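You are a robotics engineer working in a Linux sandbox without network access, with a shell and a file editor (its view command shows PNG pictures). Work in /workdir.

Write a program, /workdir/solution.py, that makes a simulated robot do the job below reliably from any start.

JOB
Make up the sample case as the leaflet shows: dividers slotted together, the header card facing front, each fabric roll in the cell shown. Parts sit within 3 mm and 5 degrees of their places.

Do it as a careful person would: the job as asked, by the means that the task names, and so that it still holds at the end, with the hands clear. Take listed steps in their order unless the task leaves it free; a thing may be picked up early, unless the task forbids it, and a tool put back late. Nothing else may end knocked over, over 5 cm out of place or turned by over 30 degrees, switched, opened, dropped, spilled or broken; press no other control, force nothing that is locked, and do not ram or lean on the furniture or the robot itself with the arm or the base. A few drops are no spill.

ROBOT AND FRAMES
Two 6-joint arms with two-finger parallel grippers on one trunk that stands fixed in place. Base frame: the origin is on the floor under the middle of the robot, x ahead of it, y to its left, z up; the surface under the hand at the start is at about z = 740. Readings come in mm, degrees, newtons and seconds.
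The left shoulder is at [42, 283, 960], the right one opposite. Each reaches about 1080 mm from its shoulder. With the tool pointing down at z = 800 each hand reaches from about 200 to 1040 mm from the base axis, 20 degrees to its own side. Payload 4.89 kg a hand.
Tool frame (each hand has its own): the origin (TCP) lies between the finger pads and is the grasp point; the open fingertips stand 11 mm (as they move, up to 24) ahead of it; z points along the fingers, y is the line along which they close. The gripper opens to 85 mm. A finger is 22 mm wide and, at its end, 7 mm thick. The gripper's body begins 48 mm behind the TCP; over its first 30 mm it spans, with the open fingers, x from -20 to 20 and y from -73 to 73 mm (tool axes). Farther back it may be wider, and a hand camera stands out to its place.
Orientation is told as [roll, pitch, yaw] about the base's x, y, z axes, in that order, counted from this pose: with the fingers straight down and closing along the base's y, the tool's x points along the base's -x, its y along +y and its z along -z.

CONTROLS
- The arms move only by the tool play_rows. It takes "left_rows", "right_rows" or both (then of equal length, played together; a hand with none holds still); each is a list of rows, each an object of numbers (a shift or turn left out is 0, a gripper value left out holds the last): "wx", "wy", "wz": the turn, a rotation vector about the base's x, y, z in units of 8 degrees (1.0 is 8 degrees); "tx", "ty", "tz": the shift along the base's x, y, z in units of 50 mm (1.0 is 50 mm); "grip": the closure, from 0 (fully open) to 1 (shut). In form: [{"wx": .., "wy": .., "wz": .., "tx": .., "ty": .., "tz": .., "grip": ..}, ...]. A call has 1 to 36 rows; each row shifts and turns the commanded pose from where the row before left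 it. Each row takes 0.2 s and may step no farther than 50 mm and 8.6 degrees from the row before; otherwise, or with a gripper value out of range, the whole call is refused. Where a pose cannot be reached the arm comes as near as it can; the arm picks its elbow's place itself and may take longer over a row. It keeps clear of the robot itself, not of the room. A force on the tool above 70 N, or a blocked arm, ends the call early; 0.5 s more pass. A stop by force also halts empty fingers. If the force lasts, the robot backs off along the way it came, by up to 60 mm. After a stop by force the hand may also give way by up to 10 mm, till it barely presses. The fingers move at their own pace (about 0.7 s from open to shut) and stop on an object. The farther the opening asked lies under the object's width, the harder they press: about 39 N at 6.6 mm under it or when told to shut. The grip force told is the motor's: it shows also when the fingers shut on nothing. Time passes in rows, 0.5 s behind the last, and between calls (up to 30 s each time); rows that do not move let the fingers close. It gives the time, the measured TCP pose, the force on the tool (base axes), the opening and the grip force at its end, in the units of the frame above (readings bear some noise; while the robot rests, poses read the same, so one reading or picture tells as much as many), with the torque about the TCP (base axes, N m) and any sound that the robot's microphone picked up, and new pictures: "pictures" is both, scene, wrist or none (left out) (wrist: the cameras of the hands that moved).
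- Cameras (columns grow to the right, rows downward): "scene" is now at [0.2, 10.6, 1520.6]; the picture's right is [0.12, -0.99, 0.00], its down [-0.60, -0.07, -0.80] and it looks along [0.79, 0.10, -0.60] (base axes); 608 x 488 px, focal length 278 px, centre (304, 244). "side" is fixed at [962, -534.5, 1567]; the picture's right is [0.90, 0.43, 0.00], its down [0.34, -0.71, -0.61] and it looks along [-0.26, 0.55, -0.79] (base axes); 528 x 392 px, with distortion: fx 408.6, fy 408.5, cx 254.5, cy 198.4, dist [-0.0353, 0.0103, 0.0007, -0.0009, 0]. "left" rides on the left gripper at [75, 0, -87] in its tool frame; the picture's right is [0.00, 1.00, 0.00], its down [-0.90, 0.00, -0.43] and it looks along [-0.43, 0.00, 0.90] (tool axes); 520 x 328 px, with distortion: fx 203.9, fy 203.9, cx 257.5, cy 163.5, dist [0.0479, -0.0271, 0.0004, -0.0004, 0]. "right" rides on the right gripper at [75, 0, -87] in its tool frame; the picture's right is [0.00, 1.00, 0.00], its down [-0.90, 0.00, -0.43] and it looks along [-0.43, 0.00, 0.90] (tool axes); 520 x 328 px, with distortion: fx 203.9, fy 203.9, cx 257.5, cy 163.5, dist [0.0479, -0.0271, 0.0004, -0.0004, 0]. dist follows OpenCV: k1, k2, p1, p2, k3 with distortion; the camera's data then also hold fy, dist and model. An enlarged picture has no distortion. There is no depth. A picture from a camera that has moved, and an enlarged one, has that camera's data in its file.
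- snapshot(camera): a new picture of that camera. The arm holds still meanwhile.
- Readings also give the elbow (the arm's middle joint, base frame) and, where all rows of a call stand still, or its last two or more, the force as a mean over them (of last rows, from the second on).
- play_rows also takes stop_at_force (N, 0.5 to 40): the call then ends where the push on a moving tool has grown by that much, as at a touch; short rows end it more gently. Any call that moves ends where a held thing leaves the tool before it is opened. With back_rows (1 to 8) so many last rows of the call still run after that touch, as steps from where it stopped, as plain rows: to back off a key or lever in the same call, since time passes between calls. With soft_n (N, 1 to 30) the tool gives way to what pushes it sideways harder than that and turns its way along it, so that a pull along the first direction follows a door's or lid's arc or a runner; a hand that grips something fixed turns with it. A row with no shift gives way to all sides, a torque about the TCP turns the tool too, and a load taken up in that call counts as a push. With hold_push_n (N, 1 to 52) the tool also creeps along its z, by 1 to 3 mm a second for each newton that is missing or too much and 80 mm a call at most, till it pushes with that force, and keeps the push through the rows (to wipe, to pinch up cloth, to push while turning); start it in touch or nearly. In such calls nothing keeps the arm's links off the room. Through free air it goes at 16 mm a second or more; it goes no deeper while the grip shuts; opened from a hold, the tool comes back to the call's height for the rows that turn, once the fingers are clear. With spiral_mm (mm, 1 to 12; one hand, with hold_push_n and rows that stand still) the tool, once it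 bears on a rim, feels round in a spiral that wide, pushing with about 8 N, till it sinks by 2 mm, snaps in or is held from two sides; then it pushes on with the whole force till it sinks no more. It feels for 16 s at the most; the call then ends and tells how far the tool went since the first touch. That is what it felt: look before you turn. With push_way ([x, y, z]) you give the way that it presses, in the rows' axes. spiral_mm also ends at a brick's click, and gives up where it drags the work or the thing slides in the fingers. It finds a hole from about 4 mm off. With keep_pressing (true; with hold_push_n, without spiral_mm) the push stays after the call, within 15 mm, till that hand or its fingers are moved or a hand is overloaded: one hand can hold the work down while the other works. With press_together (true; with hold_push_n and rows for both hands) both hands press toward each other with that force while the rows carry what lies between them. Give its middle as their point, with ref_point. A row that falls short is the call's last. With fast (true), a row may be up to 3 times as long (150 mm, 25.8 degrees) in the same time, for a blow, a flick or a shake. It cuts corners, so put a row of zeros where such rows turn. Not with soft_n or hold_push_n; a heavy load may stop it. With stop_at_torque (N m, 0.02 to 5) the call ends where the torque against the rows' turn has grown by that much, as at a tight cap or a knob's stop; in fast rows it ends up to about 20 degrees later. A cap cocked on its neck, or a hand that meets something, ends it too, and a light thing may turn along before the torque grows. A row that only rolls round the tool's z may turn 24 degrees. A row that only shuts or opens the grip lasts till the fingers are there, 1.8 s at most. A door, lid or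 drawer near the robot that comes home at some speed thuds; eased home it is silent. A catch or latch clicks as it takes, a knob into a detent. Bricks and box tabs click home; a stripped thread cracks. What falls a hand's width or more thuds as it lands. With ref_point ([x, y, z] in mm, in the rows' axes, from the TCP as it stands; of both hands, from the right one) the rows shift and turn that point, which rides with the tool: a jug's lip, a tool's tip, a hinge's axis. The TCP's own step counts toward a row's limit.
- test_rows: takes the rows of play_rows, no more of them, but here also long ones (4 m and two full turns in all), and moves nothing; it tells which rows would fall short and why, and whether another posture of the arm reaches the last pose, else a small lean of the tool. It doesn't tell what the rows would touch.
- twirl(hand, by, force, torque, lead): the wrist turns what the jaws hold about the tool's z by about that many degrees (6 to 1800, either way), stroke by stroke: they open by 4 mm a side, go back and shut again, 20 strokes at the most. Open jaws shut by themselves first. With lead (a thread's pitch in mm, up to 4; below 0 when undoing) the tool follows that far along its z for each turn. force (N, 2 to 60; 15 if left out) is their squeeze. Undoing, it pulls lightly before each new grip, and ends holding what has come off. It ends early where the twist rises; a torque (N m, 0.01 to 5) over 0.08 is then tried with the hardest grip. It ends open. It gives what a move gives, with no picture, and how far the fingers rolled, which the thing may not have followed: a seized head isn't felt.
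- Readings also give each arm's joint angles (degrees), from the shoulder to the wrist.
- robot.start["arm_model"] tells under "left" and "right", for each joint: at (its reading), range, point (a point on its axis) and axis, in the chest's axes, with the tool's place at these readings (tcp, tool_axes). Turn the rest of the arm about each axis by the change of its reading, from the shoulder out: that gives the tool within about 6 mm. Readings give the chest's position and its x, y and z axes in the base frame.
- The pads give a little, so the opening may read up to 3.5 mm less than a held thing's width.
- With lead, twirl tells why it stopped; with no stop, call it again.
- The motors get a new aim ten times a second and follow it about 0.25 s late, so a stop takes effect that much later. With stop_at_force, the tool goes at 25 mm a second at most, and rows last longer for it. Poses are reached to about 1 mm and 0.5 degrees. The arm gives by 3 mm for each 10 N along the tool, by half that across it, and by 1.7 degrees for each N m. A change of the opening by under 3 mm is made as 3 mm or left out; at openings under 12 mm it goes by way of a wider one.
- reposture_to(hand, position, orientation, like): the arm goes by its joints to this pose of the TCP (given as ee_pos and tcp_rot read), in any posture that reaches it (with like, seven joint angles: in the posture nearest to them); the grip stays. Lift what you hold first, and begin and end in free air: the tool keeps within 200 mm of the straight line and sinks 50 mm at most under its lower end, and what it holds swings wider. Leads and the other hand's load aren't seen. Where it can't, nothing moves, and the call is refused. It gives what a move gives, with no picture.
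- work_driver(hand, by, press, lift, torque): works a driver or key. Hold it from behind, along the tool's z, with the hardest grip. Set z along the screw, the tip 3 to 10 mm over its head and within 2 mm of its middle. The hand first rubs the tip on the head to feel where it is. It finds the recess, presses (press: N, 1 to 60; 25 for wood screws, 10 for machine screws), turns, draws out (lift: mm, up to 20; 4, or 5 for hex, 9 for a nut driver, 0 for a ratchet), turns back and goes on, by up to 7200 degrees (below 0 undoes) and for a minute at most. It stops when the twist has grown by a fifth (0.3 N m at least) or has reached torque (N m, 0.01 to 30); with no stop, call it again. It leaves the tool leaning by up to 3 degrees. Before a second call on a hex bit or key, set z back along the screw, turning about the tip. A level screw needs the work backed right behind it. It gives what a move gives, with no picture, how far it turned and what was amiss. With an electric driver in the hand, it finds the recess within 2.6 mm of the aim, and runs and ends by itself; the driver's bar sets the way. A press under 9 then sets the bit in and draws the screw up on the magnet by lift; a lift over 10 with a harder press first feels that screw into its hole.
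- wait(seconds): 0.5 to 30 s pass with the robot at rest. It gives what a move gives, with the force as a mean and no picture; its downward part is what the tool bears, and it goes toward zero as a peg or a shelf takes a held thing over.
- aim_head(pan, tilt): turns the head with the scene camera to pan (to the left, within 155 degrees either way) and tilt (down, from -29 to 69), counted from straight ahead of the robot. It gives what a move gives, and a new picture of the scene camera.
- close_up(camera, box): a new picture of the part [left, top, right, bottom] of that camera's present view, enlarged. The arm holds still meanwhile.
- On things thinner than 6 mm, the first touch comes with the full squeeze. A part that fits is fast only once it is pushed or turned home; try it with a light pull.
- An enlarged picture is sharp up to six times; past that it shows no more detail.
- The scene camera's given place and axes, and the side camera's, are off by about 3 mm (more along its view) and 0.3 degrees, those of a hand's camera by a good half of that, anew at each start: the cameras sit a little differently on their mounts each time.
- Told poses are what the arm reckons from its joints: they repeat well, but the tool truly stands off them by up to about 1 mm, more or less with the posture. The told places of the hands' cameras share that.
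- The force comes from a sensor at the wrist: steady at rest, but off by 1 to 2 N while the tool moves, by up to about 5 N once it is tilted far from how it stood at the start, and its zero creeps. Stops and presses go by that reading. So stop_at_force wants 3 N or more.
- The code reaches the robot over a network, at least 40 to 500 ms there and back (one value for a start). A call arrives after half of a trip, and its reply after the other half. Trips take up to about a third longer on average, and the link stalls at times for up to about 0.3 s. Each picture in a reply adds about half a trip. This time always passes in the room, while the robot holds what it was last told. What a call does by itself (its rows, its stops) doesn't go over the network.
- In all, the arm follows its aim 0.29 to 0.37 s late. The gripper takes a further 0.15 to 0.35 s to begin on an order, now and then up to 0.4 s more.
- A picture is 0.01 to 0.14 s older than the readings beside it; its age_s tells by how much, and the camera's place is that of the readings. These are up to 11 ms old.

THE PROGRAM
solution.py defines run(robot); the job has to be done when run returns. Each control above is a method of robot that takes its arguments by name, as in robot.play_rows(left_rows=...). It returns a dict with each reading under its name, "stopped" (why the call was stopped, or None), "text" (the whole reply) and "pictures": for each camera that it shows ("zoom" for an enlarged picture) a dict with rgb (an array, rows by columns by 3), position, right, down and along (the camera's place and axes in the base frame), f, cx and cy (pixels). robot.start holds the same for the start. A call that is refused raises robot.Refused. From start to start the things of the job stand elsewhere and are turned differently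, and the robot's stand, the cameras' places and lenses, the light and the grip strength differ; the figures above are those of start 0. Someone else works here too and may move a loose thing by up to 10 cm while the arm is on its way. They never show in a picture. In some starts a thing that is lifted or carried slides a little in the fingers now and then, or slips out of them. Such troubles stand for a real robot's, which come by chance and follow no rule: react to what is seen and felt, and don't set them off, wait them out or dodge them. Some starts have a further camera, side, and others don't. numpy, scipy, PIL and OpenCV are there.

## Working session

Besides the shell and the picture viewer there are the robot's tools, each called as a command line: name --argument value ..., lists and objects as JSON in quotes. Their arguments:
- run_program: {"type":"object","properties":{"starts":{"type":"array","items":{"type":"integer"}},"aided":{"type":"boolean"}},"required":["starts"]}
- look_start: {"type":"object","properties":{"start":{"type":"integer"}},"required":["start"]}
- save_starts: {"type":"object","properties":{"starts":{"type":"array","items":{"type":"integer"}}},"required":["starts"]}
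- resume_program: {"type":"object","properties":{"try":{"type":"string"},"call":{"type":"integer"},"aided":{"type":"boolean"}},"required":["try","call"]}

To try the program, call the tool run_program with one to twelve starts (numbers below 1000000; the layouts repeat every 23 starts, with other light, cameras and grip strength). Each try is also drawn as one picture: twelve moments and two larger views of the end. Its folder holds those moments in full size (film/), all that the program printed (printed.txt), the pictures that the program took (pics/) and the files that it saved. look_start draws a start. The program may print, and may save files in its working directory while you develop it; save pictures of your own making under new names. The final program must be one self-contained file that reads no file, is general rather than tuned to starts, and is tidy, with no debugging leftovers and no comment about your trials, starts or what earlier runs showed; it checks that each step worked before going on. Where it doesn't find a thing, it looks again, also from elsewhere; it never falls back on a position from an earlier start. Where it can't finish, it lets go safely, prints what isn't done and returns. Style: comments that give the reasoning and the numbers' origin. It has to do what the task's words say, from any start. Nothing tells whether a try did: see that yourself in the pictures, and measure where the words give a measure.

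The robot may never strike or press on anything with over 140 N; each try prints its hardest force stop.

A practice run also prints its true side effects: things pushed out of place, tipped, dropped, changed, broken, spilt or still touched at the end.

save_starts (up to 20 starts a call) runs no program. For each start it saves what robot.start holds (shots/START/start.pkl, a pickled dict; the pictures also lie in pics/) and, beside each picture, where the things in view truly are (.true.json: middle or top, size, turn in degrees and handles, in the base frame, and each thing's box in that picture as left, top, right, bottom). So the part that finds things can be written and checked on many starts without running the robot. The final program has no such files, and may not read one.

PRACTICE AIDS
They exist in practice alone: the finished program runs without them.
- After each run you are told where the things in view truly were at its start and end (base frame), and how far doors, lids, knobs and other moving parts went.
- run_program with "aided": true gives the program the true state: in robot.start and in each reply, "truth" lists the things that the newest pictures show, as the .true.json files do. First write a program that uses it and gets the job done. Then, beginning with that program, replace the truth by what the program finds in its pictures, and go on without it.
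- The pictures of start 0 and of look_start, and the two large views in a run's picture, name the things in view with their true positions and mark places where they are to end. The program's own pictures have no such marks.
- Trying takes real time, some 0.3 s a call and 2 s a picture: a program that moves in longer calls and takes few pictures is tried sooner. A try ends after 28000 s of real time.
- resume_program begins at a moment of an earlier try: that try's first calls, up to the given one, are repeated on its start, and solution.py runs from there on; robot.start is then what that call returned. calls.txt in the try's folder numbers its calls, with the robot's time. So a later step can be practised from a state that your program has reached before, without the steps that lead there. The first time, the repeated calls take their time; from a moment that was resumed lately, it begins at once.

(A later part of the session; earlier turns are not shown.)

```bash
cd /workdir && grep -B5 "^DROP" runs/013_start62/log.txt | cut -c1-330; echo; grep -h "card inserted\|held card" runs/013*/log.txt; echo; grep -B3 -A9 "^OFF" runs/013_start66/log.txt | cut -c1-150; echo; grep -h "^seated" runs/013*/log.txt | awk '{printf "%s %s %s %s %s | ", $2,$3,$4,$5,$6} END {print ""}'
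```

```text
seated long [0.79 0.43] 1.0 48 [0.16 0.29]
block [745.84 391.62  27.46] [-1.29 -0.93  0.13] 0.8 1.0
see_case [835.13 140.94   2.61   0.31] [ 0.02 -0.08  0.05] support 0.98 284
held long [0.5  0.11 0.  ] -0.01
low hover [-0.05 -0.2  44.63] [ 0.1   0.2  -0.12]
DROP left [805.9 139.6 814.4   0.2   0.2  92.5] from [710.2 372.1 794.8] 16.0 stopped in row 5 (left hand): the held thing left the tool; the commanded pose is now the measured one None

held card [-0.3   0.19  0.  ] -0.08
card inserted [-0.68 -0.17 -0.5 ] [-0.1  0.   1.3]
held card [-0.3   0.46  0.  ] -0.14
card inserted [ 1.11 -0.44  1.72] [1.7 2.7 7.1]
held card [ 7.5  -0.11  0.  ] -0.06
card inserted [-0.37 -0.69 -0.51] [ 1.1 -0.2  3.8]
held card [ 0.2  -0.97  0.  ] 0.07
card inserted [-0.87 -0.22 -0.71] [ 0.1 -0.8  0.2]
held card [0.   0.25 0.  ] -0.14
card inserted [-0.08 -0.13 -0.5 ] [ 0.1 -0.3  1.9]
held card [-0.2  -0.31  0.  ] -0.09
card inserted [-0.86  0.14 -0.7 ] [ 0.  -0.7  1.3]
held card [-0.3  -0.34  0.  ] 0.01
card inserted [-0.87 -0.13 -0.69] [0.2 0.3 2.7]
held card [-1.4 -0.1  0. ] -0.16
card inserted [-1.49 -0.28 -1.  ] [-0.8 -1.5  4.5]

set 1 [-0.44 -0.53 -0.9 ] 0.94 0.02 0.37
set 3 [-0.43 -0.02 -0.68] 0.91 0.1 0.36
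set 2 [-0.37 -2.38 -0.17] 0.87 0.0 0.28
OFF 2
set 4 [ 0.   -1.27 -0.96] 0.92 0.0 0.39
set 6 [-0.8  -0.32 -0.78] 0.84 0.01 0.27
set 5 [-0.48 -1.46 -1.18] 0.94 0.01 0.4
set 7 [ 0.08 -0.62 -1.07] 0.96 0.03 0.33
set 8 [-0.51 -0.86 -0.78] 1.0 0.06 0.31
plan 2 2.23
roll 2 right [ 0.   0.  30.5] spot 0.77 fit [ 0.61  1.05 -1.14 -0.02  0.02] 0.88 colour 0.02 0.28
held [-0.06  0.01 -1.17] [0.08 0.53] 0.85
see_case [764.3   73.02  -5.8   -0.07] [ 0.19 -0.23 -0.05] support 0.93 215

long [0.79 0.43] 1.0 48 | long [ 0.54 -0.16] 1.0 | long [-0.21 0.48] 1.0 48 | card [1.59 1.53] 1.0 40 | cross [0.21 1.1 ] 1.0 | cross [0.74 1.01] 1.0 56 | long [ 0.45 -0.15] 1.0 | long [ 0.79 -0.44] 1.0 | card [0.9 0.82] 1.0 39 | cross [ 1.09 -0.1 ] | cross [0.54 1.32] 1.0 56 | long [0.25 0.45] 1.0 48 | long [0.09 0.53] 1.0 48 | card [0.34 0.93] 1.0 39 | cross [-0.12 1.09] 1.0 56 | cross [0.24 1.2 ] 1.0 | long [1.11 0.38] 1.0 48 | long [0.81 0.02] 1.0 48 | card [1.19 0.83] 1.0 41 | cross [0.16 0.85] 1.0 56 | cross [0.62 0.69] 1.0 56 | long [ 0.97 -0.13] 1.0 | long [ 0.69 -0.19] 1.0 | card [1.38 1.64] 1.0 41 | cross [-0.02 1.05] 1.0 58 | cross [0.83 0.15] 1.0 58 | long [0.57 1.51] 1.0 47 | long [-0.14 0.58] 1.0 47 | card [0.32 0.88] 0.88 41 | cross [0.02 0.93] 1.0 56 | cross [1.35 0.85] 1.0 56 | long [0.19 1.35] 1.0 48 | long [0.79 0.73] 1.0 48 | card [0.69 1.87] 0.98 41 | cross [0.21 0.33] 1.0 56 | cross [ 0.24 -0.04] 1.0 | 
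```

```bash
cd /workdir && ls && cat build.sh && wc -l src/*.py
```

```text
base0.py
build.sh
cat.py
dv.py
lib.py
mont.py
pics
runs
shots
show_truth.py
solution.py
src
src_v1
start0
t_block.py
t_cal.py
t_case.py
t_leaf.py
t_leaf0.py
t_leaf1.py
t_plan.py
t_r4.py
t_x.py
tools.py
v
x_dbg.py
x_parts.py
#!/bin/bash
cd /workdir; cat src/[0-9]*.py > lib.py; cp lib.py solution.py
for f in "$@"; do cat $f >> solution.py; done
python3 -c "import ast;ast.parse(open('solution.py').read())"
  178 src/10_head.py
  226 src/20_view.py
   66 src/30_case.py
   91 src/35_block.py
   94 src/40_rolls.py
   56 src/45_leaflet.py
  191 src/50_arm.py
  166 src/60_plan.py
  636 src/70_job.py
 1704 total
```

```bash
cd /workdir && cat src/10_head.py src/20_view.py
```

```text
"""Make up the sample case as its leaflet shows.

The leaflet's order is kept: the two long dividers, then the header card and the
two cross dividers, then the nine fabric rolls.  The left hand first draws the
case round and into the reach of both arms and then does the flat parts; the
right hand does the rolls.  Everything is found afresh in pictures, by fitting
the edges of its known shape, right before it is touched, and looked at again
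afterwards.  Lengths are in mm, angles in degrees, forces in N.
"""
import functools
import itertools

import cv2
import numpy as np
from scipy import ndimage
from scipy.optimize import least_squares, linear_sum_assignment
from scipy.spatial.transform import Rotation

UP = np.array([0.0, 0.0, 1.0])
TABLE = 740.0                      # the top's height, as the task gives it

# The case, measured in enlarged pictures.  Its own x runs from the name plate
# (front) to the card's slot (back), its y to the left; z is the base frame's.
FLOOR, RIM, LIP = TABLE + 7.0, TABLE + 47.5, TABLE + 59.0
CASE_X, CASE_Y = 85.0, 86.0        # half the outer length and width
INNER_FRONT, INNER_BACK, INNER_Y = -74.0, 64.0, 75.0
SLOT_FRONT, SLOT_BACK, SLOT_Y = 75.0, 79.0, 61.0
LONG_X = (18.5, -28.5)             # the grooves of the long dividers
CROSS_Y = (25.5, -25.5)            # and of the cross dividers
MOUTH, GROOVE_DEPTH = 6.4, 5.0     # a groove flares to this width at the rim
CELL_X, CELL_Y = (42.0, -5.0, -52.0), (51.0, 0.0, -51.0)

# The slotted block that the flat parts come in.  Its own x runs across the
# slots toward the card, whose print faces the dividers.
BLOCK_X, BLOCK_Y, BLOCK_TOP, SLOT_FLOOR = 100.0, 50.0, TABLE + 20.0, TABLE + 8.0
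THICK = 3.0                        # every flat part
SIZE = {'long': (159.0, 40.0), 'cross': (147.0, 40.0), 'card': (120.0, 125.0)}
RACKED = (('long', -80.0), ('long', -40.0), ('cross', 0.0), ('cross', 40.0), ('card', 80.0))
CARD_LEAN = -6.0                   # the card's top hangs over by its play in the slot

ROLL_R, ROLL_H = 20.0, 70.0
BAND, BAND_R = (26.6, 43.4), 20.5  # the paper band's edges, from a roll's end, and its radius

# The leaflet is an A3 sheet on a leaning stand.  DISCS are the middles of the
# nine discs of its plan "from above", row by row from the card's end.
SHEET, SHEET_LEAN, DISC_R = (420.0, 297.0), 30.0, 12.0
DISCS = np.array([(135.0 + 31.0 * j, 62.0 + 28.7 * i) for i in (1, 0, -1) for j in (-1, 0, 1)])


class Trouble(Exception):
    """A step did not work out."""


# ---------------------------------------------------------------- geometry

def turn(axis, degrees):
    c, s = np.cos(np.radians(degrees)), np.sin(np.radians(degrees))
    return np.array({'x': [[1, 0, 0], [0, c, -s], [0, s, c]], 'y': [[c, 0, s], [0, 1, 0], [-s, 0, c]],
                     'z': [[c, -s, 0], [s, c, 0], [0, 0, 1]]}[axis])


def wrap(degrees, period=360.0):
    return (degrees + period / 2) % period - period / 2


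def unit(v):
    return v / np.maximum(np.linalg.norm(v, axis=-1, keepdims=True), 1e-9)


def heading(v):
    return float(np.degrees(np.arctan2(v[1], v[0])))


def way(degrees):
    return turn('z', degrees)[:, 0]


def origin_of(pose):
    """A thing on the table has the pose (x, y, yaw).  A fourth number, if
    given, is how much higher than expected a camera sees it."""
    return np.array([pose[0], pose[1], pose[3] if len(pose) > 3 else 0.0])


def placed(pose, points):
    """A thing's own points, in the base frame."""
    return np.asarray(points, float) @ turn('z', pose[2]).T + origin_of(pose)


def within(pose, points):
    """The inverse of placed."""
    return (np.asarray(points, float) - origin_of(pose)) @ turn('z', pose[2])


class Box:
    """An oriented box, for lines of sight and for clearances."""

    def __init__(self, low, high, origin=(0.0, 0.0, 0.0), axes=np.eye(3)):
        low, high = np.minimum(low, high).astype(float), np.maximum(low, high).astype(float)
        self.axes, self.half = axes, (high - low) / 2
        self.middle = np.asarray(origin, float) + axes @ ((high + low) / 2)

    @classmethod
    def at(cls, pose, low, high):
        return cls(low, high, origin_of(pose), turn('z', pose[2]))

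    def distance(self, points):
        d = np.abs((points - self.middle) @ self.axes) - self.half
        return np.linalg.norm(np.maximum(d, 0), axis=-1) + np.minimum(d.max(-1), 0)

    def hides(self, eye, points, margin):
        start = (eye - self.middle) @ self.axes
        ray = (points - eye) @ self.axes + 1e-9
        a, b = (-self.half - margin - start) / ray, (self.half + margin - start) / ray
        enter, leave = np.minimum(a, b).max(-1), np.maximum(a, b).min(-1)
        return (enter < leave) & (enter < 1) & (leave > 0)

    def skin(self, step):
        ticks = [np.linspace(-h, h, int(2 * h / step) + 2) for h in self.half]
        p = np.stack(np.meshgrid(*ticks), -1).reshape(-1, 3)
        return p[(np.abs(p) > self.half - 1e-6).any(1)] @ self.axes.T + self.middle


class Roll:
    """A fabric roll, for lines of sight and for clearances."""

    def __init__(self, middle, axis=UP):
        self.middle, self.axis = np.asarray(middle, float), axis
        self.top = self.middle + ROLL_H / 2 * axis

    @classmethod
    def standing(cls, xy, foot=TABLE):
        return cls((xy[0], xy[1], foot + ROLL_H / 2))

    def split(self, vectors):
        along = vectors @ self.axis
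        return along, vectors - np.multiply.outer(along, self.axis)

    def distance(self, points):
        along, across = self.split(points - self.middle)
        d = np.stack([np.linalg.norm(across, axis=-1) - ROLL_R, np.abs(along) - ROLL_H / 2], -1)
        return np.linalg.norm(np.maximum(d, 0), axis=-1) + np.minimum(d.max(-1), 0)

    def hides(self, eye, points, margin):
        (start, start_across), (ray, ray_across) = self.split(eye - self.middle), self.split(points - eye)
        a, b = (-ROLL_H / 2 - margin - start) / (ray + 1e-9), (ROLL_H / 2 + margin - start) / (ray + 1e-9)
        enter, leave = np.maximum(np.minimum(a, b), 0), np.minimum(np.maximum(a, b), 1)
        t = np.clip(-ray_across @ start_across / ((ray_across ** 2).sum(-1) + 1e-9), enter, leave)
        return (enter < leave) & (np.linalg.norm(start_across + t[..., None] * ray_across, axis=-1) < ROLL_R + margin)

    def skin(self, step):
        across = np.linalg.svd(self.axis[None])[2][1:]
        angles = np.arange(0.0, 2 * np.pi, step / ROLL_R)
        ring = ROLL_R * np.column_stack([np.cos(angles), np.sin(angles)]) @ across
        heights = np.linspace(-ROLL_H / 2, ROLL_H / 2, int(ROLL_H / step) + 2)
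        return (self.middle + ring + heights[:, None, None] * self.axis).reshape(-1, 3)


def fingertip(gap):
    """How far the tips stand ahead of the TCP: they swing on 57.5 mm links,
    from 11 mm when open to 24 mm when shut."""
    return float(np.sqrt(57.5 ** 2 - (gap / 2 - 5.5) ** 2) - 33.0)


def hand_boxes(gap, origin=(0.0, 0.0, 0.0), axes=np.eye(3)):
    """The gripper's outline, measured in one hand's pictures of the other."""
    y, tip, elbow = gap / 2, fingertip(gap), 62.0 + 0.13 * gap
    finger = [((-11, y, tip - 38), (11, y + 7, tip)),                       # pad
              ((-7, y + 7, tip - 40), (7, y + 12.5, tip - 6)),              # its backing
              ((-14, y, tip - 58), (14, y + 29, tip - 39)),                 # knuckle
              ((-18, min(y, 12), -85), (18, y + 14, tip - 56)),             # inner link
              ((-10, y + 14, tip - 72), (10, (y + 29 + elbow) / 2, tip - 58)),
              ((-10, y + 14, -95), (10, elbow, tip - 72))]                  # outer link
    parts = finger + [((a[0], -a[1], a[2]), (b[0], -b[1], b[2])) for a, b in finger]
    parts += [((-20, -42, -95), (20, 42, -48)), ((-38, -38, -240), (38, 38, -92)),
              ((-58, -20, -122), (-35, 20, -80)), ((38, -10, -126), (70, 10, -100)),
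              ((68, -14, -116), (97, 14, -80))]                             # camera
    return [Box(a, b, origin, axes) for a, b in parts]


# ---------------------------------------------------------------- pictures

class View:
    """A picture with its camera.  `mount` corrects the camera's told place
    (three shifts in mm, three turns in degrees, along its own axes), and
    `blockers` are things that are known to stand in the line of sight."""

    def __init__(self, picture, mount=np.zeros(6), blockers=()):
        self.rgb = np.asarray(picture['rgb'], np.float32)
        self.height, self.width = self.rgb.shape[:2]
        self.told_eye = np.array(picture['position'], float)
        self.told_axes = np.array([picture[k] for k in ('right', 'down', 'along')], float)
        self.f = np.array([picture['f'], picture.get('fy', picture['f'])], float)
        self.centre = np.array([picture['cx'], picture['cy']], float) - 0.5
        self.dist = picture.get('dist')
        self.blockers = list(blockers)
        self.remount(mount)

    def remount(self, mount):
        self.eye = self.told_eye + mount[:3] @ self.told_axes
        self.axes = Rotation.from_rotvec(mount[3:], degrees=True).as_matrix() @ self.told_axes

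    def project(self, points):
        d = (np.asarray(points, float) - self.eye) @ self.axes.T
        xy = d[..., :2] / np.maximum(d[..., 2:], 1.0)
        if self.dist is not None:
            k1, k2, p1, p2, k3 = self.dist
            x, y = xy[..., 0], xy[..., 1]
            r2 = np.minimum(x * x + y * y, 2.5)     # the lens model ends at the picture's corner
            g = 1 + r2 * (k1 + r2 * (k2 + r2 * k3))
            xy = np.stack([x * g + 2 * p1 * x * y + p2 * (r2 + 2 * x * x),
                           y * g + p1 * (r2 + 2 * y * y) + 2 * p2 * x * y], -1)
        return xy * self.f + self.centre

    def mm_per_pixel(self, points):
        return (np.asarray(points, float) - self.eye) @ self.axes[2] / self.f[0]

    def shows(self, points, border=2.0, margin=2.0):
        points = np.asarray(points, float)
        flat = points.reshape(-1, 3)
        px = self.project(flat)
        seen = (px > border).all(1) & (px < [self.width - 1 - border, self.height - 1 - border]).all(1)
        for thing in self.blockers:
            seen[seen] = ~thing.hides(self.eye, flat[seen], margin)
        return seen.reshape(points.shape[:-1])

    def pixels(self, px, image=None):
        image = self.rgb if image is None else image
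        grid = np.clip(px, -9, 9999).reshape(len(px), -1, 2).astype(np.float32)
        values = cv2.remap(image, grid, None, cv2.INTER_LINEAR, borderMode=cv2.BORDER_REPLICATE)
        return values.reshape(px.shape[:-1] + image.shape[2:])

    def colours(self, points):
        return self.pixels(self.project(points))

    def silhouette(self, boxes):
        mask = np.zeros((self.height, self.width), np.uint8)
        for box in boxes:
            corners = np.round(16 * self.project(box.skin(1e4)).clip(-3000, 3000)).astype(np.int32)
            cv2.fillConvexPoly(mask, cv2.convexHull(corners), 1, shift=4)
        return mask > 0


class Plan:
    """A square of the table's plan, onto which pictures are redrawn at a given
    height: what lies at that height then shows in its true shape and place."""

    def __init__(self, middle, half, step):
        self.step = step
        ticks = np.arange(-half, half + step / 2, step)
        self.xy = np.stack(np.meshgrid(middle[0] + ticks, middle[1] + ticks), -1)

    def draw(self, view, z):
        points = np.dstack([self.xy, np.full(self.xy.shape[:2], z)])
        coarser = self.step / max(float(view.mm_per_pixel(points[len(points) // 2, len(points) // 2])), 0.05)
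        image = cv2.GaussianBlur(view.rgb, (0, 0), float(np.clip(0.4 * coarser, 0.3, 4.0)))
        return view.pixels(view.project(points), image), view.shows(points)

    def slopes(self, view, z):
        """The direction in which the red channel rises (wood and card are
        brighter in it than the mat), with strong edges counting no more than
        fair ones."""
        image, seen = self.draw(view, z)
        red = np.log(image[..., 0] + 20)
        g = np.dstack([cv2.Sobel(red, cv2.CV_32F, 1, 0), cv2.Sobel(red, cv2.CV_32F, 0, 1)]) / 8
        g /= np.sqrt((g ** 2).sum(-1, keepdims=True) + 0.05 ** 2)
        return g * seen[..., None]

    def peaks(self, score, count, apart):
        """Row and column of the best local maxima, the best first."""
        tops = np.argwhere(score == ndimage.maximum_filter(score, int(apart / self.step) | 1))
        return tops[np.argsort(-score[tops[:, 0], tops[:, 1]])[:count]]


def stamp(offsets, values):
    """A correlation kernel that holds `values` at these offsets (in pixels)."""
    n = int(np.abs(offsets).max()) + 2
    kernel = np.zeros((2 * n + 1, 2 * n + 1), np.float32)
    low = np.floor(offsets + n).astype(int)
    for corner in ((0, 0), (0, 1), (1, 0), (1, 1)):
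        share = np.prod(1 - np.abs(offsets + n - low - corner), axis=1)
        np.add.at(kernel, (low[:, 1] + corner[1], low[:, 0] + corner[0]), share * values)
    return kernel


def correlate(image, kernel):
    return cv2.filter2D(np.ascontiguousarray(image, np.float32), -1, kernel, borderType=cv2.BORDER_CONSTANT)


class Edges:
    """Short pieces of a thing's edges: each has a point, the edge's direction
    and the direction across it toward the brighter (or the thing's own) side."""

    def __init__(self, points=np.zeros((0, 3)), along=np.zeros((0, 3)), inward=np.zeros((0, 3))):
        self.points, self.along, self.inward = points, along, inward

    @classmethod
    def line(cls, a, b, inward, step=4.0):
        a, b = np.array(a, float), np.array(b, float)
        n = max(1, int(round(np.linalg.norm(b - a) / step)))
        points = a + (np.arange(n)[:, None] + 0.5) / n * (b - a)
        return cls(points, np.tile(unit(b - a), (n, 1)), np.tile(np.array(inward, float), (n, 1)))

    def __add__(self, other):
        return Edges(*[np.vstack(pair) for pair in zip(self.arrays(), other.arrays())])

    def __getitem__(self, which):
        return Edges(*[a[which] for a in self.arrays()])

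    def __len__(self):
        return len(self.points)

    def arrays(self):
        return self.points, self.along, self.inward

    def moved(self, origin, axes):
        return Edges(self.points @ axes.T + origin, self.along @ axes.T, self.inward @ axes.T)

    def at(self, pose):
        return self.moved(origin_of(pose), turn('z', pose[2]))


def search(view, edges, middle, half, yaws, step=2.0, count=4):
    """The likeliest poses, within `half` of `middle`, of a thing on the table
    whose upper faces have these level edges."""
    size = np.linalg.norm(edges.points[:, :2], axis=1).max()
    plan = Plan(middle, half + size, step)
    levels = np.unique(edges.points[:, 2])
    slopes = [plan.slopes(view, z) for z in levels]
    scores = []
    for yaw in yaws:
        turned, score = edges.at((0.0, 0.0, yaw)), 0.0
        for z, g in zip(levels, slopes):
            part = turned[edges.points[:, 2] == z]
            for k in (0, 1):
                score = score + correlate(g[..., k], stamp(part.points[:, :2] / step, part.inward[:, k]))
        scores.append(score / len(edges))
    best, which = np.max(scores, 0), np.argmax(scores, 0)
    best[np.abs(plan.xy - middle[:2]).max(-1) > half] = -1
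    return [np.append(plan.xy[i, j], yaws[which[i, j]]) for i, j in plan.peaks(best, count, 16.0)]


def rising_red(profiles):
    """How clearly each profile steps up in red toward its inward end."""
    red = profiles[..., 0]
    return np.gradient(red, axis=1) / (red.max(1, keepdims=True) + 20)


def trace(view, edges, reach, response=rising_red, width=1.5, floor=0.01):
    """Look across each edge piece, up to `reach` mm either way, for the real
    edge.  Gives the pixels found, the normals there, which pieces were in view
    and which of them showed an edge."""
    px = view.project(edges.points)
    tangent = view.project(edges.points + 0.5 * width * edges.along) - px
    normal = unit(tangent) @ np.array([[0.0, 1.0], [-1.0, 0.0]])
    normal *= np.where(((view.project(edges.points + 0.5 * edges.inward) - px) * normal).sum(1) < 0, -1, 1)[:, None]
    span = np.maximum(reach / np.maximum(view.mm_per_pixel(edges.points), 0.02), 1.5)
    n = int(np.ceil(np.percentile(span, 90))) + 3
    t = np.arange(-n, n + 0.25, 0.5)
    grid = (px[:, None, None] + t[None, :, None, None] * normal[:, None, None]
            + np.linspace(-2, 2, 5)[None, None, :, None] * tangent[:, None, None])
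    profiles = ndimage.gaussian_filter1d(view.pixels(grid).mean(2), 1.6, axis=1, mode='nearest')
    r = 2 * response(profiles)
    crest = np.zeros(r.shape, bool)
    crest[:, 1:-1] = (r[:, 1:-1] >= r[:, :-2]) & (r[:, 1:-1] > r[:, 2:])
    near = 1 - 0.5 * (t / span[:, None]) ** 2       # of two like edges, the nearer one
    k = np.clip(np.argmax(np.where(crest & (np.abs(t) <= span[:, None]), r * near, -1), 1), 1, len(t) - 2)
    i = np.arange(len(k))
    a, b, c = r[i, k - 1], r[i, k], r[i, k + 1]
    offset = t[k] + 0.25 * (a - c) / np.minimum(a - 2 * b + c, -1e-9)
    seen = view.shows(edges.points, border=4.0)
    found = seen & crest[i, k] & (np.abs(t[k]) <= span) & (b > floor)
    return px + np.where(found, offset, 0.0)[:, None] * normal, normal, seen, found


class Fit:
    """Moves a model's parameters until its edges lie on those of the picture.
    `spread` is how far each may stray from its guess where the picture does not
    tell.  `support` is the share of the edges in view that were then found in
    their place, and `error` is each parameter's standard error."""

    def __init__(self, view, model, guess, spread, reaches=(4.0, 2.5, 1.5), **tracing):
        guess, spread = np.array(guess, float), np.array(spread, float)
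        self.value = guess
        for reach in reaches:
            edges = model(self.value)
            px, normal, seen, found = trace(view, edges, reach, **tracing)
            mm = view.mm_per_pixel(edges.points)
            noise = np.maximum(0.1 * reach, 0.4 * mm)

            def misses(value):
                return ((view.project(model(value).points) - px) * normal).sum(1) * mm / noise * found

            def cost(value):
                m = misses(value)
                return np.append(np.sign(m) * np.sqrt(np.log1p(m * m)), (value - guess) / spread)

            self.value = least_squares(cost, self.value, method='lm', x_scale=spread, max_nfev=120).x
        self.seen, self.good = seen, found & (np.abs(misses(self.value)) < 2.5)
        self.support = self.good.sum() / max(seen.sum(), 1)
        self.pixels, self.normals = px, normal
        slope = np.array([(misses(self.value + 0.01 * d) - misses(self.value))[self.good] / 0.01
                          for d in np.eye(len(guess))])
        self.error = np.sqrt(np.diag(np.linalg.inv(slope @ slope.T + np.diag(spread ** -2.0))))
```

```bash
cd /workdir && cat src/50_arm.py src/60_plan.py
```

```text
# ---------------------------------------------------------------- the arms

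# From robot.start['arm_model']: the first joints' axes, upper arm plus forearm,
# how far the wrist stands beside them, and the last two links.
SHOULDER = {'left': np.array([60.0, 420.0, 960.0]), 'right': np.array([60.0, -420.0, 960.0])}
ARM_LENGTH, WRIST_ASIDE, WRIST_LINK, TOOL_LENGTH = 817.0, 134.0, 100.0, 242.0
WRIST_RANGE = 165.0                # the last joint turns 175 degrees either way
# Here neither arm stands between the head and the table.
PARKED = {'left': (430.0, 480.0, 1060.0), 'right': (430.0, -520.0, 1060.0)}


def tool_pose(position, yaw, lean=0.0):
    """A hand's pose is x, y, z, roll, pitch, yaw as the robot tells them.  With
    a lean the fingers point forward along `yaw`, and still close level."""
    return np.array([*position, 0.0, -lean, yaw])


def tool_axes(pose):
    return turn('z', pose[5]) @ turn('y', pose[4]) @ turn('x', pose[3]) @ np.diag([-1.0, 1.0, -1.0])


def shifted(pose, shift):
    return pose + np.append(shift, np.zeros(3))


def arm_plane(side, wrist):
    """The heading (in radians) of the upright plane in which an arm bends."""
    aside = np.arcsin(WRIST_ASIDE / np.maximum(np.hypot(wrist[..., 0], wrist[..., 1]), WRIST_ASIDE))
    return np.arctan2(wrist[..., 1], wrist[..., 0]) + (aside if side == 'left' else -aside)


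def slack(side, positions, pointing=-UP):
    """How much of the arm's length is to spare with the TCP at these places."""
    wrist = positions - TOOL_LENGTH * pointing - SHOULDER[side]
    plane = arm_plane(side, wrist)
    normal = np.stack([-np.sin(plane), np.cos(plane), 0 * plane], -1)
    end = wrist - WRIST_LINK * unit(np.cross(pointing, normal))
    return ARM_LENGTH - np.sqrt((end ** 2).sum(-1) - (end * normal).sum(-1) ** 2)


def reaches(side, pose, spare=5.0):
    pointing = tool_axes(pose)[:, 2]
    plane = np.degrees(arm_plane(side, pose[:3] - TOOL_LENGTH * pointing - SHOULDER[side]))
    return slack(side, pose[:3], pointing) >= spare and abs(pose[5] - plane) <= WRIST_RANGE


def drawn_in(side, pose, spare=3.0):
    """The pose, drawn toward the shoulder as far as is needed to reach it."""
    for _ in range(3):
        missing = max(spare - slack(side, pose[:3], tool_axes(pose)[:, 2]), 0.0)
        pose = shifted(pose, missing * unit((SHOULDER[side] - pose[:3]) * (1, 1, 0)))
    return pose


def between(a, b, step, degrees=8.0):
    """Evenly spaced poses after a, up to b."""
    n = int(max(np.linalg.norm((b - a)[:3]) / step, np.linalg.norm((b - a)[3:]) / degrees)) + 1
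    return [a + (b - a) * k / n for k in range(1, n + 1)]


@functools.lru_cache(None)
def hand_skin(gap, step):
    points = np.vstack([box.skin(step) for box in hand_boxes(gap)])
    return points[points[:, 2] > -135]             # the rest stays above everything


def clearance(pose, points, things):
    """The least distance from points that ride with the tool to these things."""
    points = points @ tool_axes(pose).T + pose[:3]
    points = points[points[:, 2] < points[:, 2].min() + 170]
    return min([points[:, 2].min() - TABLE] + [thing.distance(points).min() for thing in things])


def zoom(robot, camera, whole, point, radius):
    """An enlarged picture round a point; `whole` is the camera's present view."""
    size = np.array([whole.width, whole.height], float)
    ring = whole.project(point + radius * np.vstack([whole.axes[:2], -whole.axes[:2]]))
    half = size * np.clip((np.ptp(ring, axis=0) / size).max() / 2, 1 / 12, 0.5)
    low = np.clip((ring.min(0) + ring.max(0)) / 2 - half, 0, size - 2 * half)
    return robot.close_up(camera=camera, box=[float(v) for v in (*low, *(low + 2 * half))])['pictures']['zoom']


class Arm:
    def __init__(self, robot, side):
        self.robot, self.side = robot, side
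        self.read(robot.start)
        self.aim = self.pose.copy()                # the commanded pose, which the rows start from
        self.mount = np.zeros(6)
        self.calibrated = False
        self.held = 0.0                            # the width of what the fingers hold
        self.load = np.zeros((0, 3))               # and its outline, in the tool's frame
        self.lens = robot.start['pictures'][side]
        self.mat = mat_colour(View(self.lens))
        self.camera = {k: (np.array(self.lens[k]) - (self.pose[:3] if k == 'position' else 0)) @ tool_axes(self.pose)
                       for k in ('position', 'right', 'down', 'along')}

    def read(self, reply):
        def reading(name):
            return np.array(reply[f'{self.side}_{name}'], float)

        self.t, self.text = reply['t'], reply['text']
        self.pose = np.append(reading('ee_pos'), reading('tcp_rot'))
        joints = reading('joint angles')
        # The first and the last joint tell which full turn the yaw is in.
        rough = (joints[6] - joints[0]) * (1 if self.side == 'left' else -1)
        self.pose[5] = rough + wrap(self.pose[5] - rough)
        self.gap, self.force, self.torque = float(reading('finger_gap')), reading('ft_force'), reading('wrist_torque')

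    def play(self, poses, gap=None, **options):
        """One row for each pose.  Gives why the robot stopped early, if it did."""
        for first in range(0, len(poses), 36):
            rows = []
            for pose in poses[first:first + 36]:
                spin = Rotation.from_matrix(tool_axes(pose) @ tool_axes(self.aim).T).as_rotvec(degrees=True)
                row = dict(zip(('tx', 'ty', 'tz', 'wx', 'wy', 'wz'), [*(pose - self.aim)[:3] / 50, *spin / 8]))
                if gap is not None:
                    row['grip'] = 1 - gap / 85
                rows.append({k: float(v) for k, v in row.items()})
                self.aim = pose
            reply = self.robot.play_rows(**{f'{self.side}_rows': rows}, **options)
            self.read(reply)
            if reply['stopped']:
                self.aim = self.pose.copy()
            if gap is None and self.held and (self.gap < self.held / 2 or 'left the tool' in (reply['stopped'] or '')):
                self.held = 0.0
                say('DROP', self.side, self.pose, 'from', self.taken, reply['t'] - self.taken_at, reply['stopped'], reply.get('sound'))
                raise Trouble(f'the {self.side} hand lost what it held')
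            if reply['stopped']:
                return reply['stopped']
        self.short = np.linalg.norm((self.aim - self.pose)[:3])
        # The joints stick, so the tool may rest this far from its aim, but no farther.
        play = np.array([1.0, 1.0, 1.0, 0.6, 0.6, 0.6])
        self.aim = self.pose + np.clip(self.aim - self.pose, -play, play)
        return None

    def move(self, *goals, step=40.0, gap=None):
        """Through free air, by way of these poses."""
        corners = [self.aim] + list(goals)
        poses = [drawn_in(self.side, p) for a, b in zip(corners, corners[1:]) for p in between(a, b, step)]
        stopped = self.play(poses, gap)
        if stopped or self.short > 8:
            say('SHORT', self.side, self.pose, poses[-1], self.text[-500:])
            raise Trouble(f'the {self.side} hand did not get there: {stopped or "it fell short"}')

    def settle(self, goal):
        """The joints stick within a millimetre of their aim, so aim past the goal
        by what is still missing."""
        for _ in range(4):
            miss = goal - self.pose
            if np.abs(miss[:2]).max() < 0.35 and np.abs(miss[3:]).max() < 0.3:
                break
            self.move(self.aim + miss * (1, 1, 0, 1, 1, 1))

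    def feel(self, shift, force=5.0, step=4.0):
        """Slowly by `shift`, ending at a touch.  Gives the part of the way that is left."""
        goal = shifted(self.aim, shift)
        self.play(between(self.aim, goal, step), stop_at_force=force)
        return float((goal - self.pose)[:3] @ unit(np.asarray(shift, float)))

    def open(self, gap):
        self.held = 0.0
        self.play([self.aim], gap)

    def close(self, thing, width, opening):
        """Takes hold of a thing this wide, or else opens again."""
        self.play([self.aim], 0.0)
        if abs(self.gap - width) > 1.5 + 0.05 * width:
            gap = self.gap
            self.open(opening)
            raise Trouble(f'the {self.side} fingers closed to {gap:.0f} mm, not {width:.0f}')
        self.held, self.load = width, (thing.skin(10.0) - self.pose[:3]) @ tool_axes(self.pose)
        self.taken, self.taken_at = self.pose[:3], self.t

    def predicted_view(self):
        axes = tool_axes(self.pose)
        return View({**self.lens, **{k: axes @ v + (self.pose[:3] if k == 'position' else 0)
                                     for k, v in self.camera.items()}})

    def look(self, point=None, radius=None, blockers=()):
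        """The hand camera's picture: enlarged round a point, or else whole."""
        if point is None:
            picture = self.robot.snapshot(camera=self.side)['pictures'][self.side]
        else:
            picture = zoom(self.robot, self.side, self.predicted_view(), point, radius)
        return View(picture, self.mount, self.outline() + list(blockers))

    def outline(self):
        """What of the hand can be in its own camera's way."""
        return hand_boxes(self.gap, self.pose[:3], tool_axes(self.pose))[:-2]


# ---------------------------------------------------------------- planning

# Where the flat parts go in the case: kind, x, y, and the hand's yaw against the
# case's.  The hand's camera then looks along the part, from the right or the front.
SEATS = (('long', LONG_X[0], 0.0, 90.0), ('long', LONG_X[1], 0.0, 90.0),
         ('card', (SLOT_FRONT + SLOT_BACK) / 2, 0.0, 90.0),
         ('cross', CELL_X[1], CROSS_Y[0], 0.0), ('cross', CELL_X[1], CROSS_Y[1], 0.0))
# The slot that each is taken from.  The card leaves the block before the cross
# dividers, as it stands where the gripper has to be for them.
TAKEN_FROM = (0, 1, 4, 3, 2)
PART_DEPTH = 16.0                  # of the fingertips under a flat part's top
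CARD_TILT = -25.0                  # a lean toward the left shoulder adds 50 mm of reach

# The cells, numbered like DISCS, are filled away from the card and from the left.
# A hand that leans in from the front right then has no roll under it.
CELLS = np.array([(x, y, 0.0) for x in CELL_X for y in CELL_Y])
FILL_ORDER = (0, 1, 3, 2, 4, 6, 5, 7, 8)
ROLL_DEPTH = 15.0                  # of the fingertips under a roll's top
LEANS = (28.0, 34.0, 14.0, 0.0)    # more would bring the camera down onto other rolls
PICK_GAP, RELEASE_GAP = 52.0, 46.0
# There is room for the fingers in the corners of a cell.
CELL_YAWS = (40.0, 45.0, 50.0, -40.0, -45.0, -50.0, 135.0, -135.0)

# The middles of the front and side walls, and the hand's yaw to pinch each.
WALLS = ((-79.5, 0.0, 90.0), (CELL_X[1], 80.5, 0.0), (CELL_X[1], -80.5, 0.0))
WALL_GAP = 30.0


def tip_pose(tip, yaw, lean, gap):
    """The hand's pose that has the fingertips at `tip`."""
    pose = tool_pose(tip, yaw, lean)
    return shifted(pose, -fingertip(gap) * tool_axes(pose)[:, 2])


def part_grip(kind, top, yaw):
    """The hand's pose on a flat part whose top's middle is `top`."""
    return tip_pose(top - PART_DEPTH * UP, yaw, CARD_TILT if kind == 'card' else 0.0, THICK)


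def seat_edges(seat):
    """The edges of a flat part's top when it is in place, in the case's frame."""
    kind, x, y, yaw = seat
    return top_edges(kind, 0.0, FLOOR + SIZE[kind][1]).at((x, y, yaw - 90))


def seat_box(case, seat):
    kind, x, y, yaw = seat
    length, height = SIZE[kind]
    return Box((-length / 2, -THICK / 2, FLOOR), (length / 2, THICK / 2, FLOOR + height),
               placed(case, (x, y, 0.0)), turn('z', case[2] + yaw))


def roll_grip(top, yaw, lean):
    """The hand's pose on a standing roll whose top's middle is `top`."""
    return tip_pose(top - ROLL_DEPTH * UP - 1.5 * way(yaw), yaw, lean, 2 * ROLL_R)


def roomiest(side, poses, gap, things, enough=8.0):
    """Of these poses, the one in reach with most room round the hand on its way
    down, and that room.  The first with `enough` room will do."""
    best = (-99.0, None)
    for pose in poses:
        if reaches(side, shifted(pose, 40 * UP), 4.0):
            near = [thing for thing in things if thing.distance(pose[:3]) < 190]
            room = min(clearance(shifted(pose, up * UP), hand_skin(gap, 4.0), near) for up in (0, 40))
            if room > best[0] + 0.5:
                best = (room, pose)
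            if room >= enough:
                break
    return best


def free_grips(side, top, lean):
    """Grips on a standing roll from all sides, those from the shoulder's side first."""
    outward = heading(top - SHOULDER[side])
    return [roll_grip(top, outward + 10.0 * k, lean) for k in sorted(range(-12, 13), key=abs)]


def block_pull(block, slots):
    """How far the block has to come along its own x to bring these parts in reach."""
    for pull in np.arange(0.0, 250.0, 5.0):
        if all(reaches('left', part_grip(RACKED[slot][0], placed(block, racked_top(slot) + (-pull, 0.0, 35.0)),
                                         block[2] + 90), 8.0) for slot in slots):
            return pull
    raise Trouble('the block is out of reach')


def case_slack(xy, yaw):
    """The least slack of either arm in the work on a case that stands so: it is
    least above the parts and the cells at the back."""
    poses = [('left', part_grip(kind, np.array([x, y, LIP + SIZE[kind][1] + 10]), turned))
             for kind, x, y, turned in SEATS]
    poses += [('right', roll_grip(cell + (FLOOR + 2 * ROLL_H + 10) * UP, 40.0, LEANS[0])) for cell in CELLS[:3]]
    ground = np.concatenate([xy, 0 * xy[..., :1]], -1)
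    return np.min([slack(side, ground + placed((0, 0, yaw), pose[:3]), turn('z', yaw) @ tool_axes(pose)[:, 2])
                   for side, pose in poses], 0)


def rectangle_distance(points, low, high):
    middle, half = (np.array(high) + low) / 2, (np.array(high) - low) / 2
    d = np.abs(points - middle) - half
    return np.hypot(*np.maximum(d, 0).T).T + np.minimum(d.max(-1), 0)


def outline(pose, low, high):
    """Points, 12 mm apart, along the sides of a rectangle in a thing's plan."""
    corners = np.array([low, (low[0], high[1]), high, (high[0], low[1]), low], float)
    sides = [np.linspace(a, b, int(np.linalg.norm(b - a) / 12) + 1, endpoint=False)
             for a, b in zip(corners, corners[1:])]
    return np.vstack(sides) @ turn('z', pose[2])[:2, :2].T + pose[:2]


def wall_grip(case, wall, lean):
    return tip_pose(placed(case, (*wall[:2], RIM - PART_DEPTH)), case[2] + wall[2], lean, CASE_Y - INNER_Y)


def drag_room(xy, yaw, marks, wall=(0.0, 0.0)):
    """How far each of `marks` (points in the plan) is from a case at xy and yaw,
    or from the finger that stands outside this wall of it."""
    local = (marks - xy[..., None, :]) @ turn('z', yaw)[:2, :2]
    return np.minimum(rectangle_distance(local, (-CASE_X, -CASE_Y), (CASE_X, CASE_Y)),
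                      np.linalg.norm(local - 1.2 * np.array(wall[:2]), axis=-1) - 12)


def case_routes(case, fixed, rolls, edge, side, lean):
    """Ways for an arm to drag the case to where it faces the robot within both arms'
    reach, the cheapest first, each as (wall, poses of the case).  It has to keep off
    the points `fixed` and behind the table's front edge; rolls are only costly
    to run into, as they can be set aside.  The search runs over a lattice of
    poses, 8 mm by 8 mm by 6 degrees (which moves a wall's middle by 8 mm too),
    and a step costs more the closer it comes to something."""
    ticks, never = 8.0 * np.arange(-25, 26), 1e6
    xy = np.stack(np.meshgrid(case[0] + ticks, case[1] + ticks, indexing='ij'), -1)
    span = 36 if abs(wrap(case[2])) > 45 else 10
    yaws = wrap(case[2]) + 6.0 * np.arange(-span, span + 1)
    start, routes = (span, 25, 25), []
    askew = np.abs(wrap(yaws) - 5)[:, None, None]
    ready = np.array([case_slack(xy, yaw) >= 12 for yaw in yaws]) & (askew <= 25)
    inside = np.array([xy[..., 0] - np.abs(way(yaw)[:2]) @ (CASE_X, CASE_Y) - edge + 10 for yaw in yaws])
    lengths = np.linalg.norm(np.indices((3, 3, 3)) - 1, axis=0)
    for wall in WALLS:
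        grips = [wall_grip((0.0, 0.0, yaw), wall, lean) for yaw in yaws]
        spare = np.array([slack(side, np.dstack([xy, 0 * xy[..., 0]]) + grip[:3], tool_axes(grip)[:, 2])
                          for grip in grips])
        if spare[start] < 8:
            continue
        free = np.minimum(inside, [drag_room(xy, yaw, fixed, wall).min(-1) for yaw in yaws])
        room = np.minimum(free, [drag_room(xy, yaw, rolls, wall).min(-1, initial=99) - ROLL_R for yaw in yaws])
        toll = np.where((free >= min(free[start], 6)) & (spare >= 3), (np.clip(22 - room, 0, 22) / 6) ** 2, never)
        cost, before = np.full(toll.shape, never), None
        cost[start] = 0.0
        while before is None or (cost < before - 0.01).any():
            before = cost
            cost = np.minimum(cost, ndimage.grey_erosion(cost, structure=-lengths, mode='nearest') + toll)
        # Of the goals, those are better that stand square and have room all round.
        total = np.where(ready & (free > 10), cost + 0.3 * np.clip(35 - room, 0, 35) + 0.1 * askew, never)
        for goal in np.argwhere((total == ndimage.minimum_filter(total, 5)) & (total < never)):
            cells = [goal]
            while cost[tuple(cells[-1])] > 0:
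                around = np.clip(cells[-1] + np.argwhere(lengths > 0) - 1, 0, np.array(cost.shape) - 1)
                around = around[cost[tuple(around.T)] < cost[tuple(cells[-1])]]
                cells.append(around[np.argmin(cost[tuple(around.T)] + np.linalg.norm(around - cells[-1], axis=1))])
            routes.append((total[tuple(goal)], wall, np.array([(*xy[i, j], yaws[k]) for k, i, j in cells[::-1]])))
    return [route[1:] for route in sorted(routes, key=lambda route: route[0])]
```

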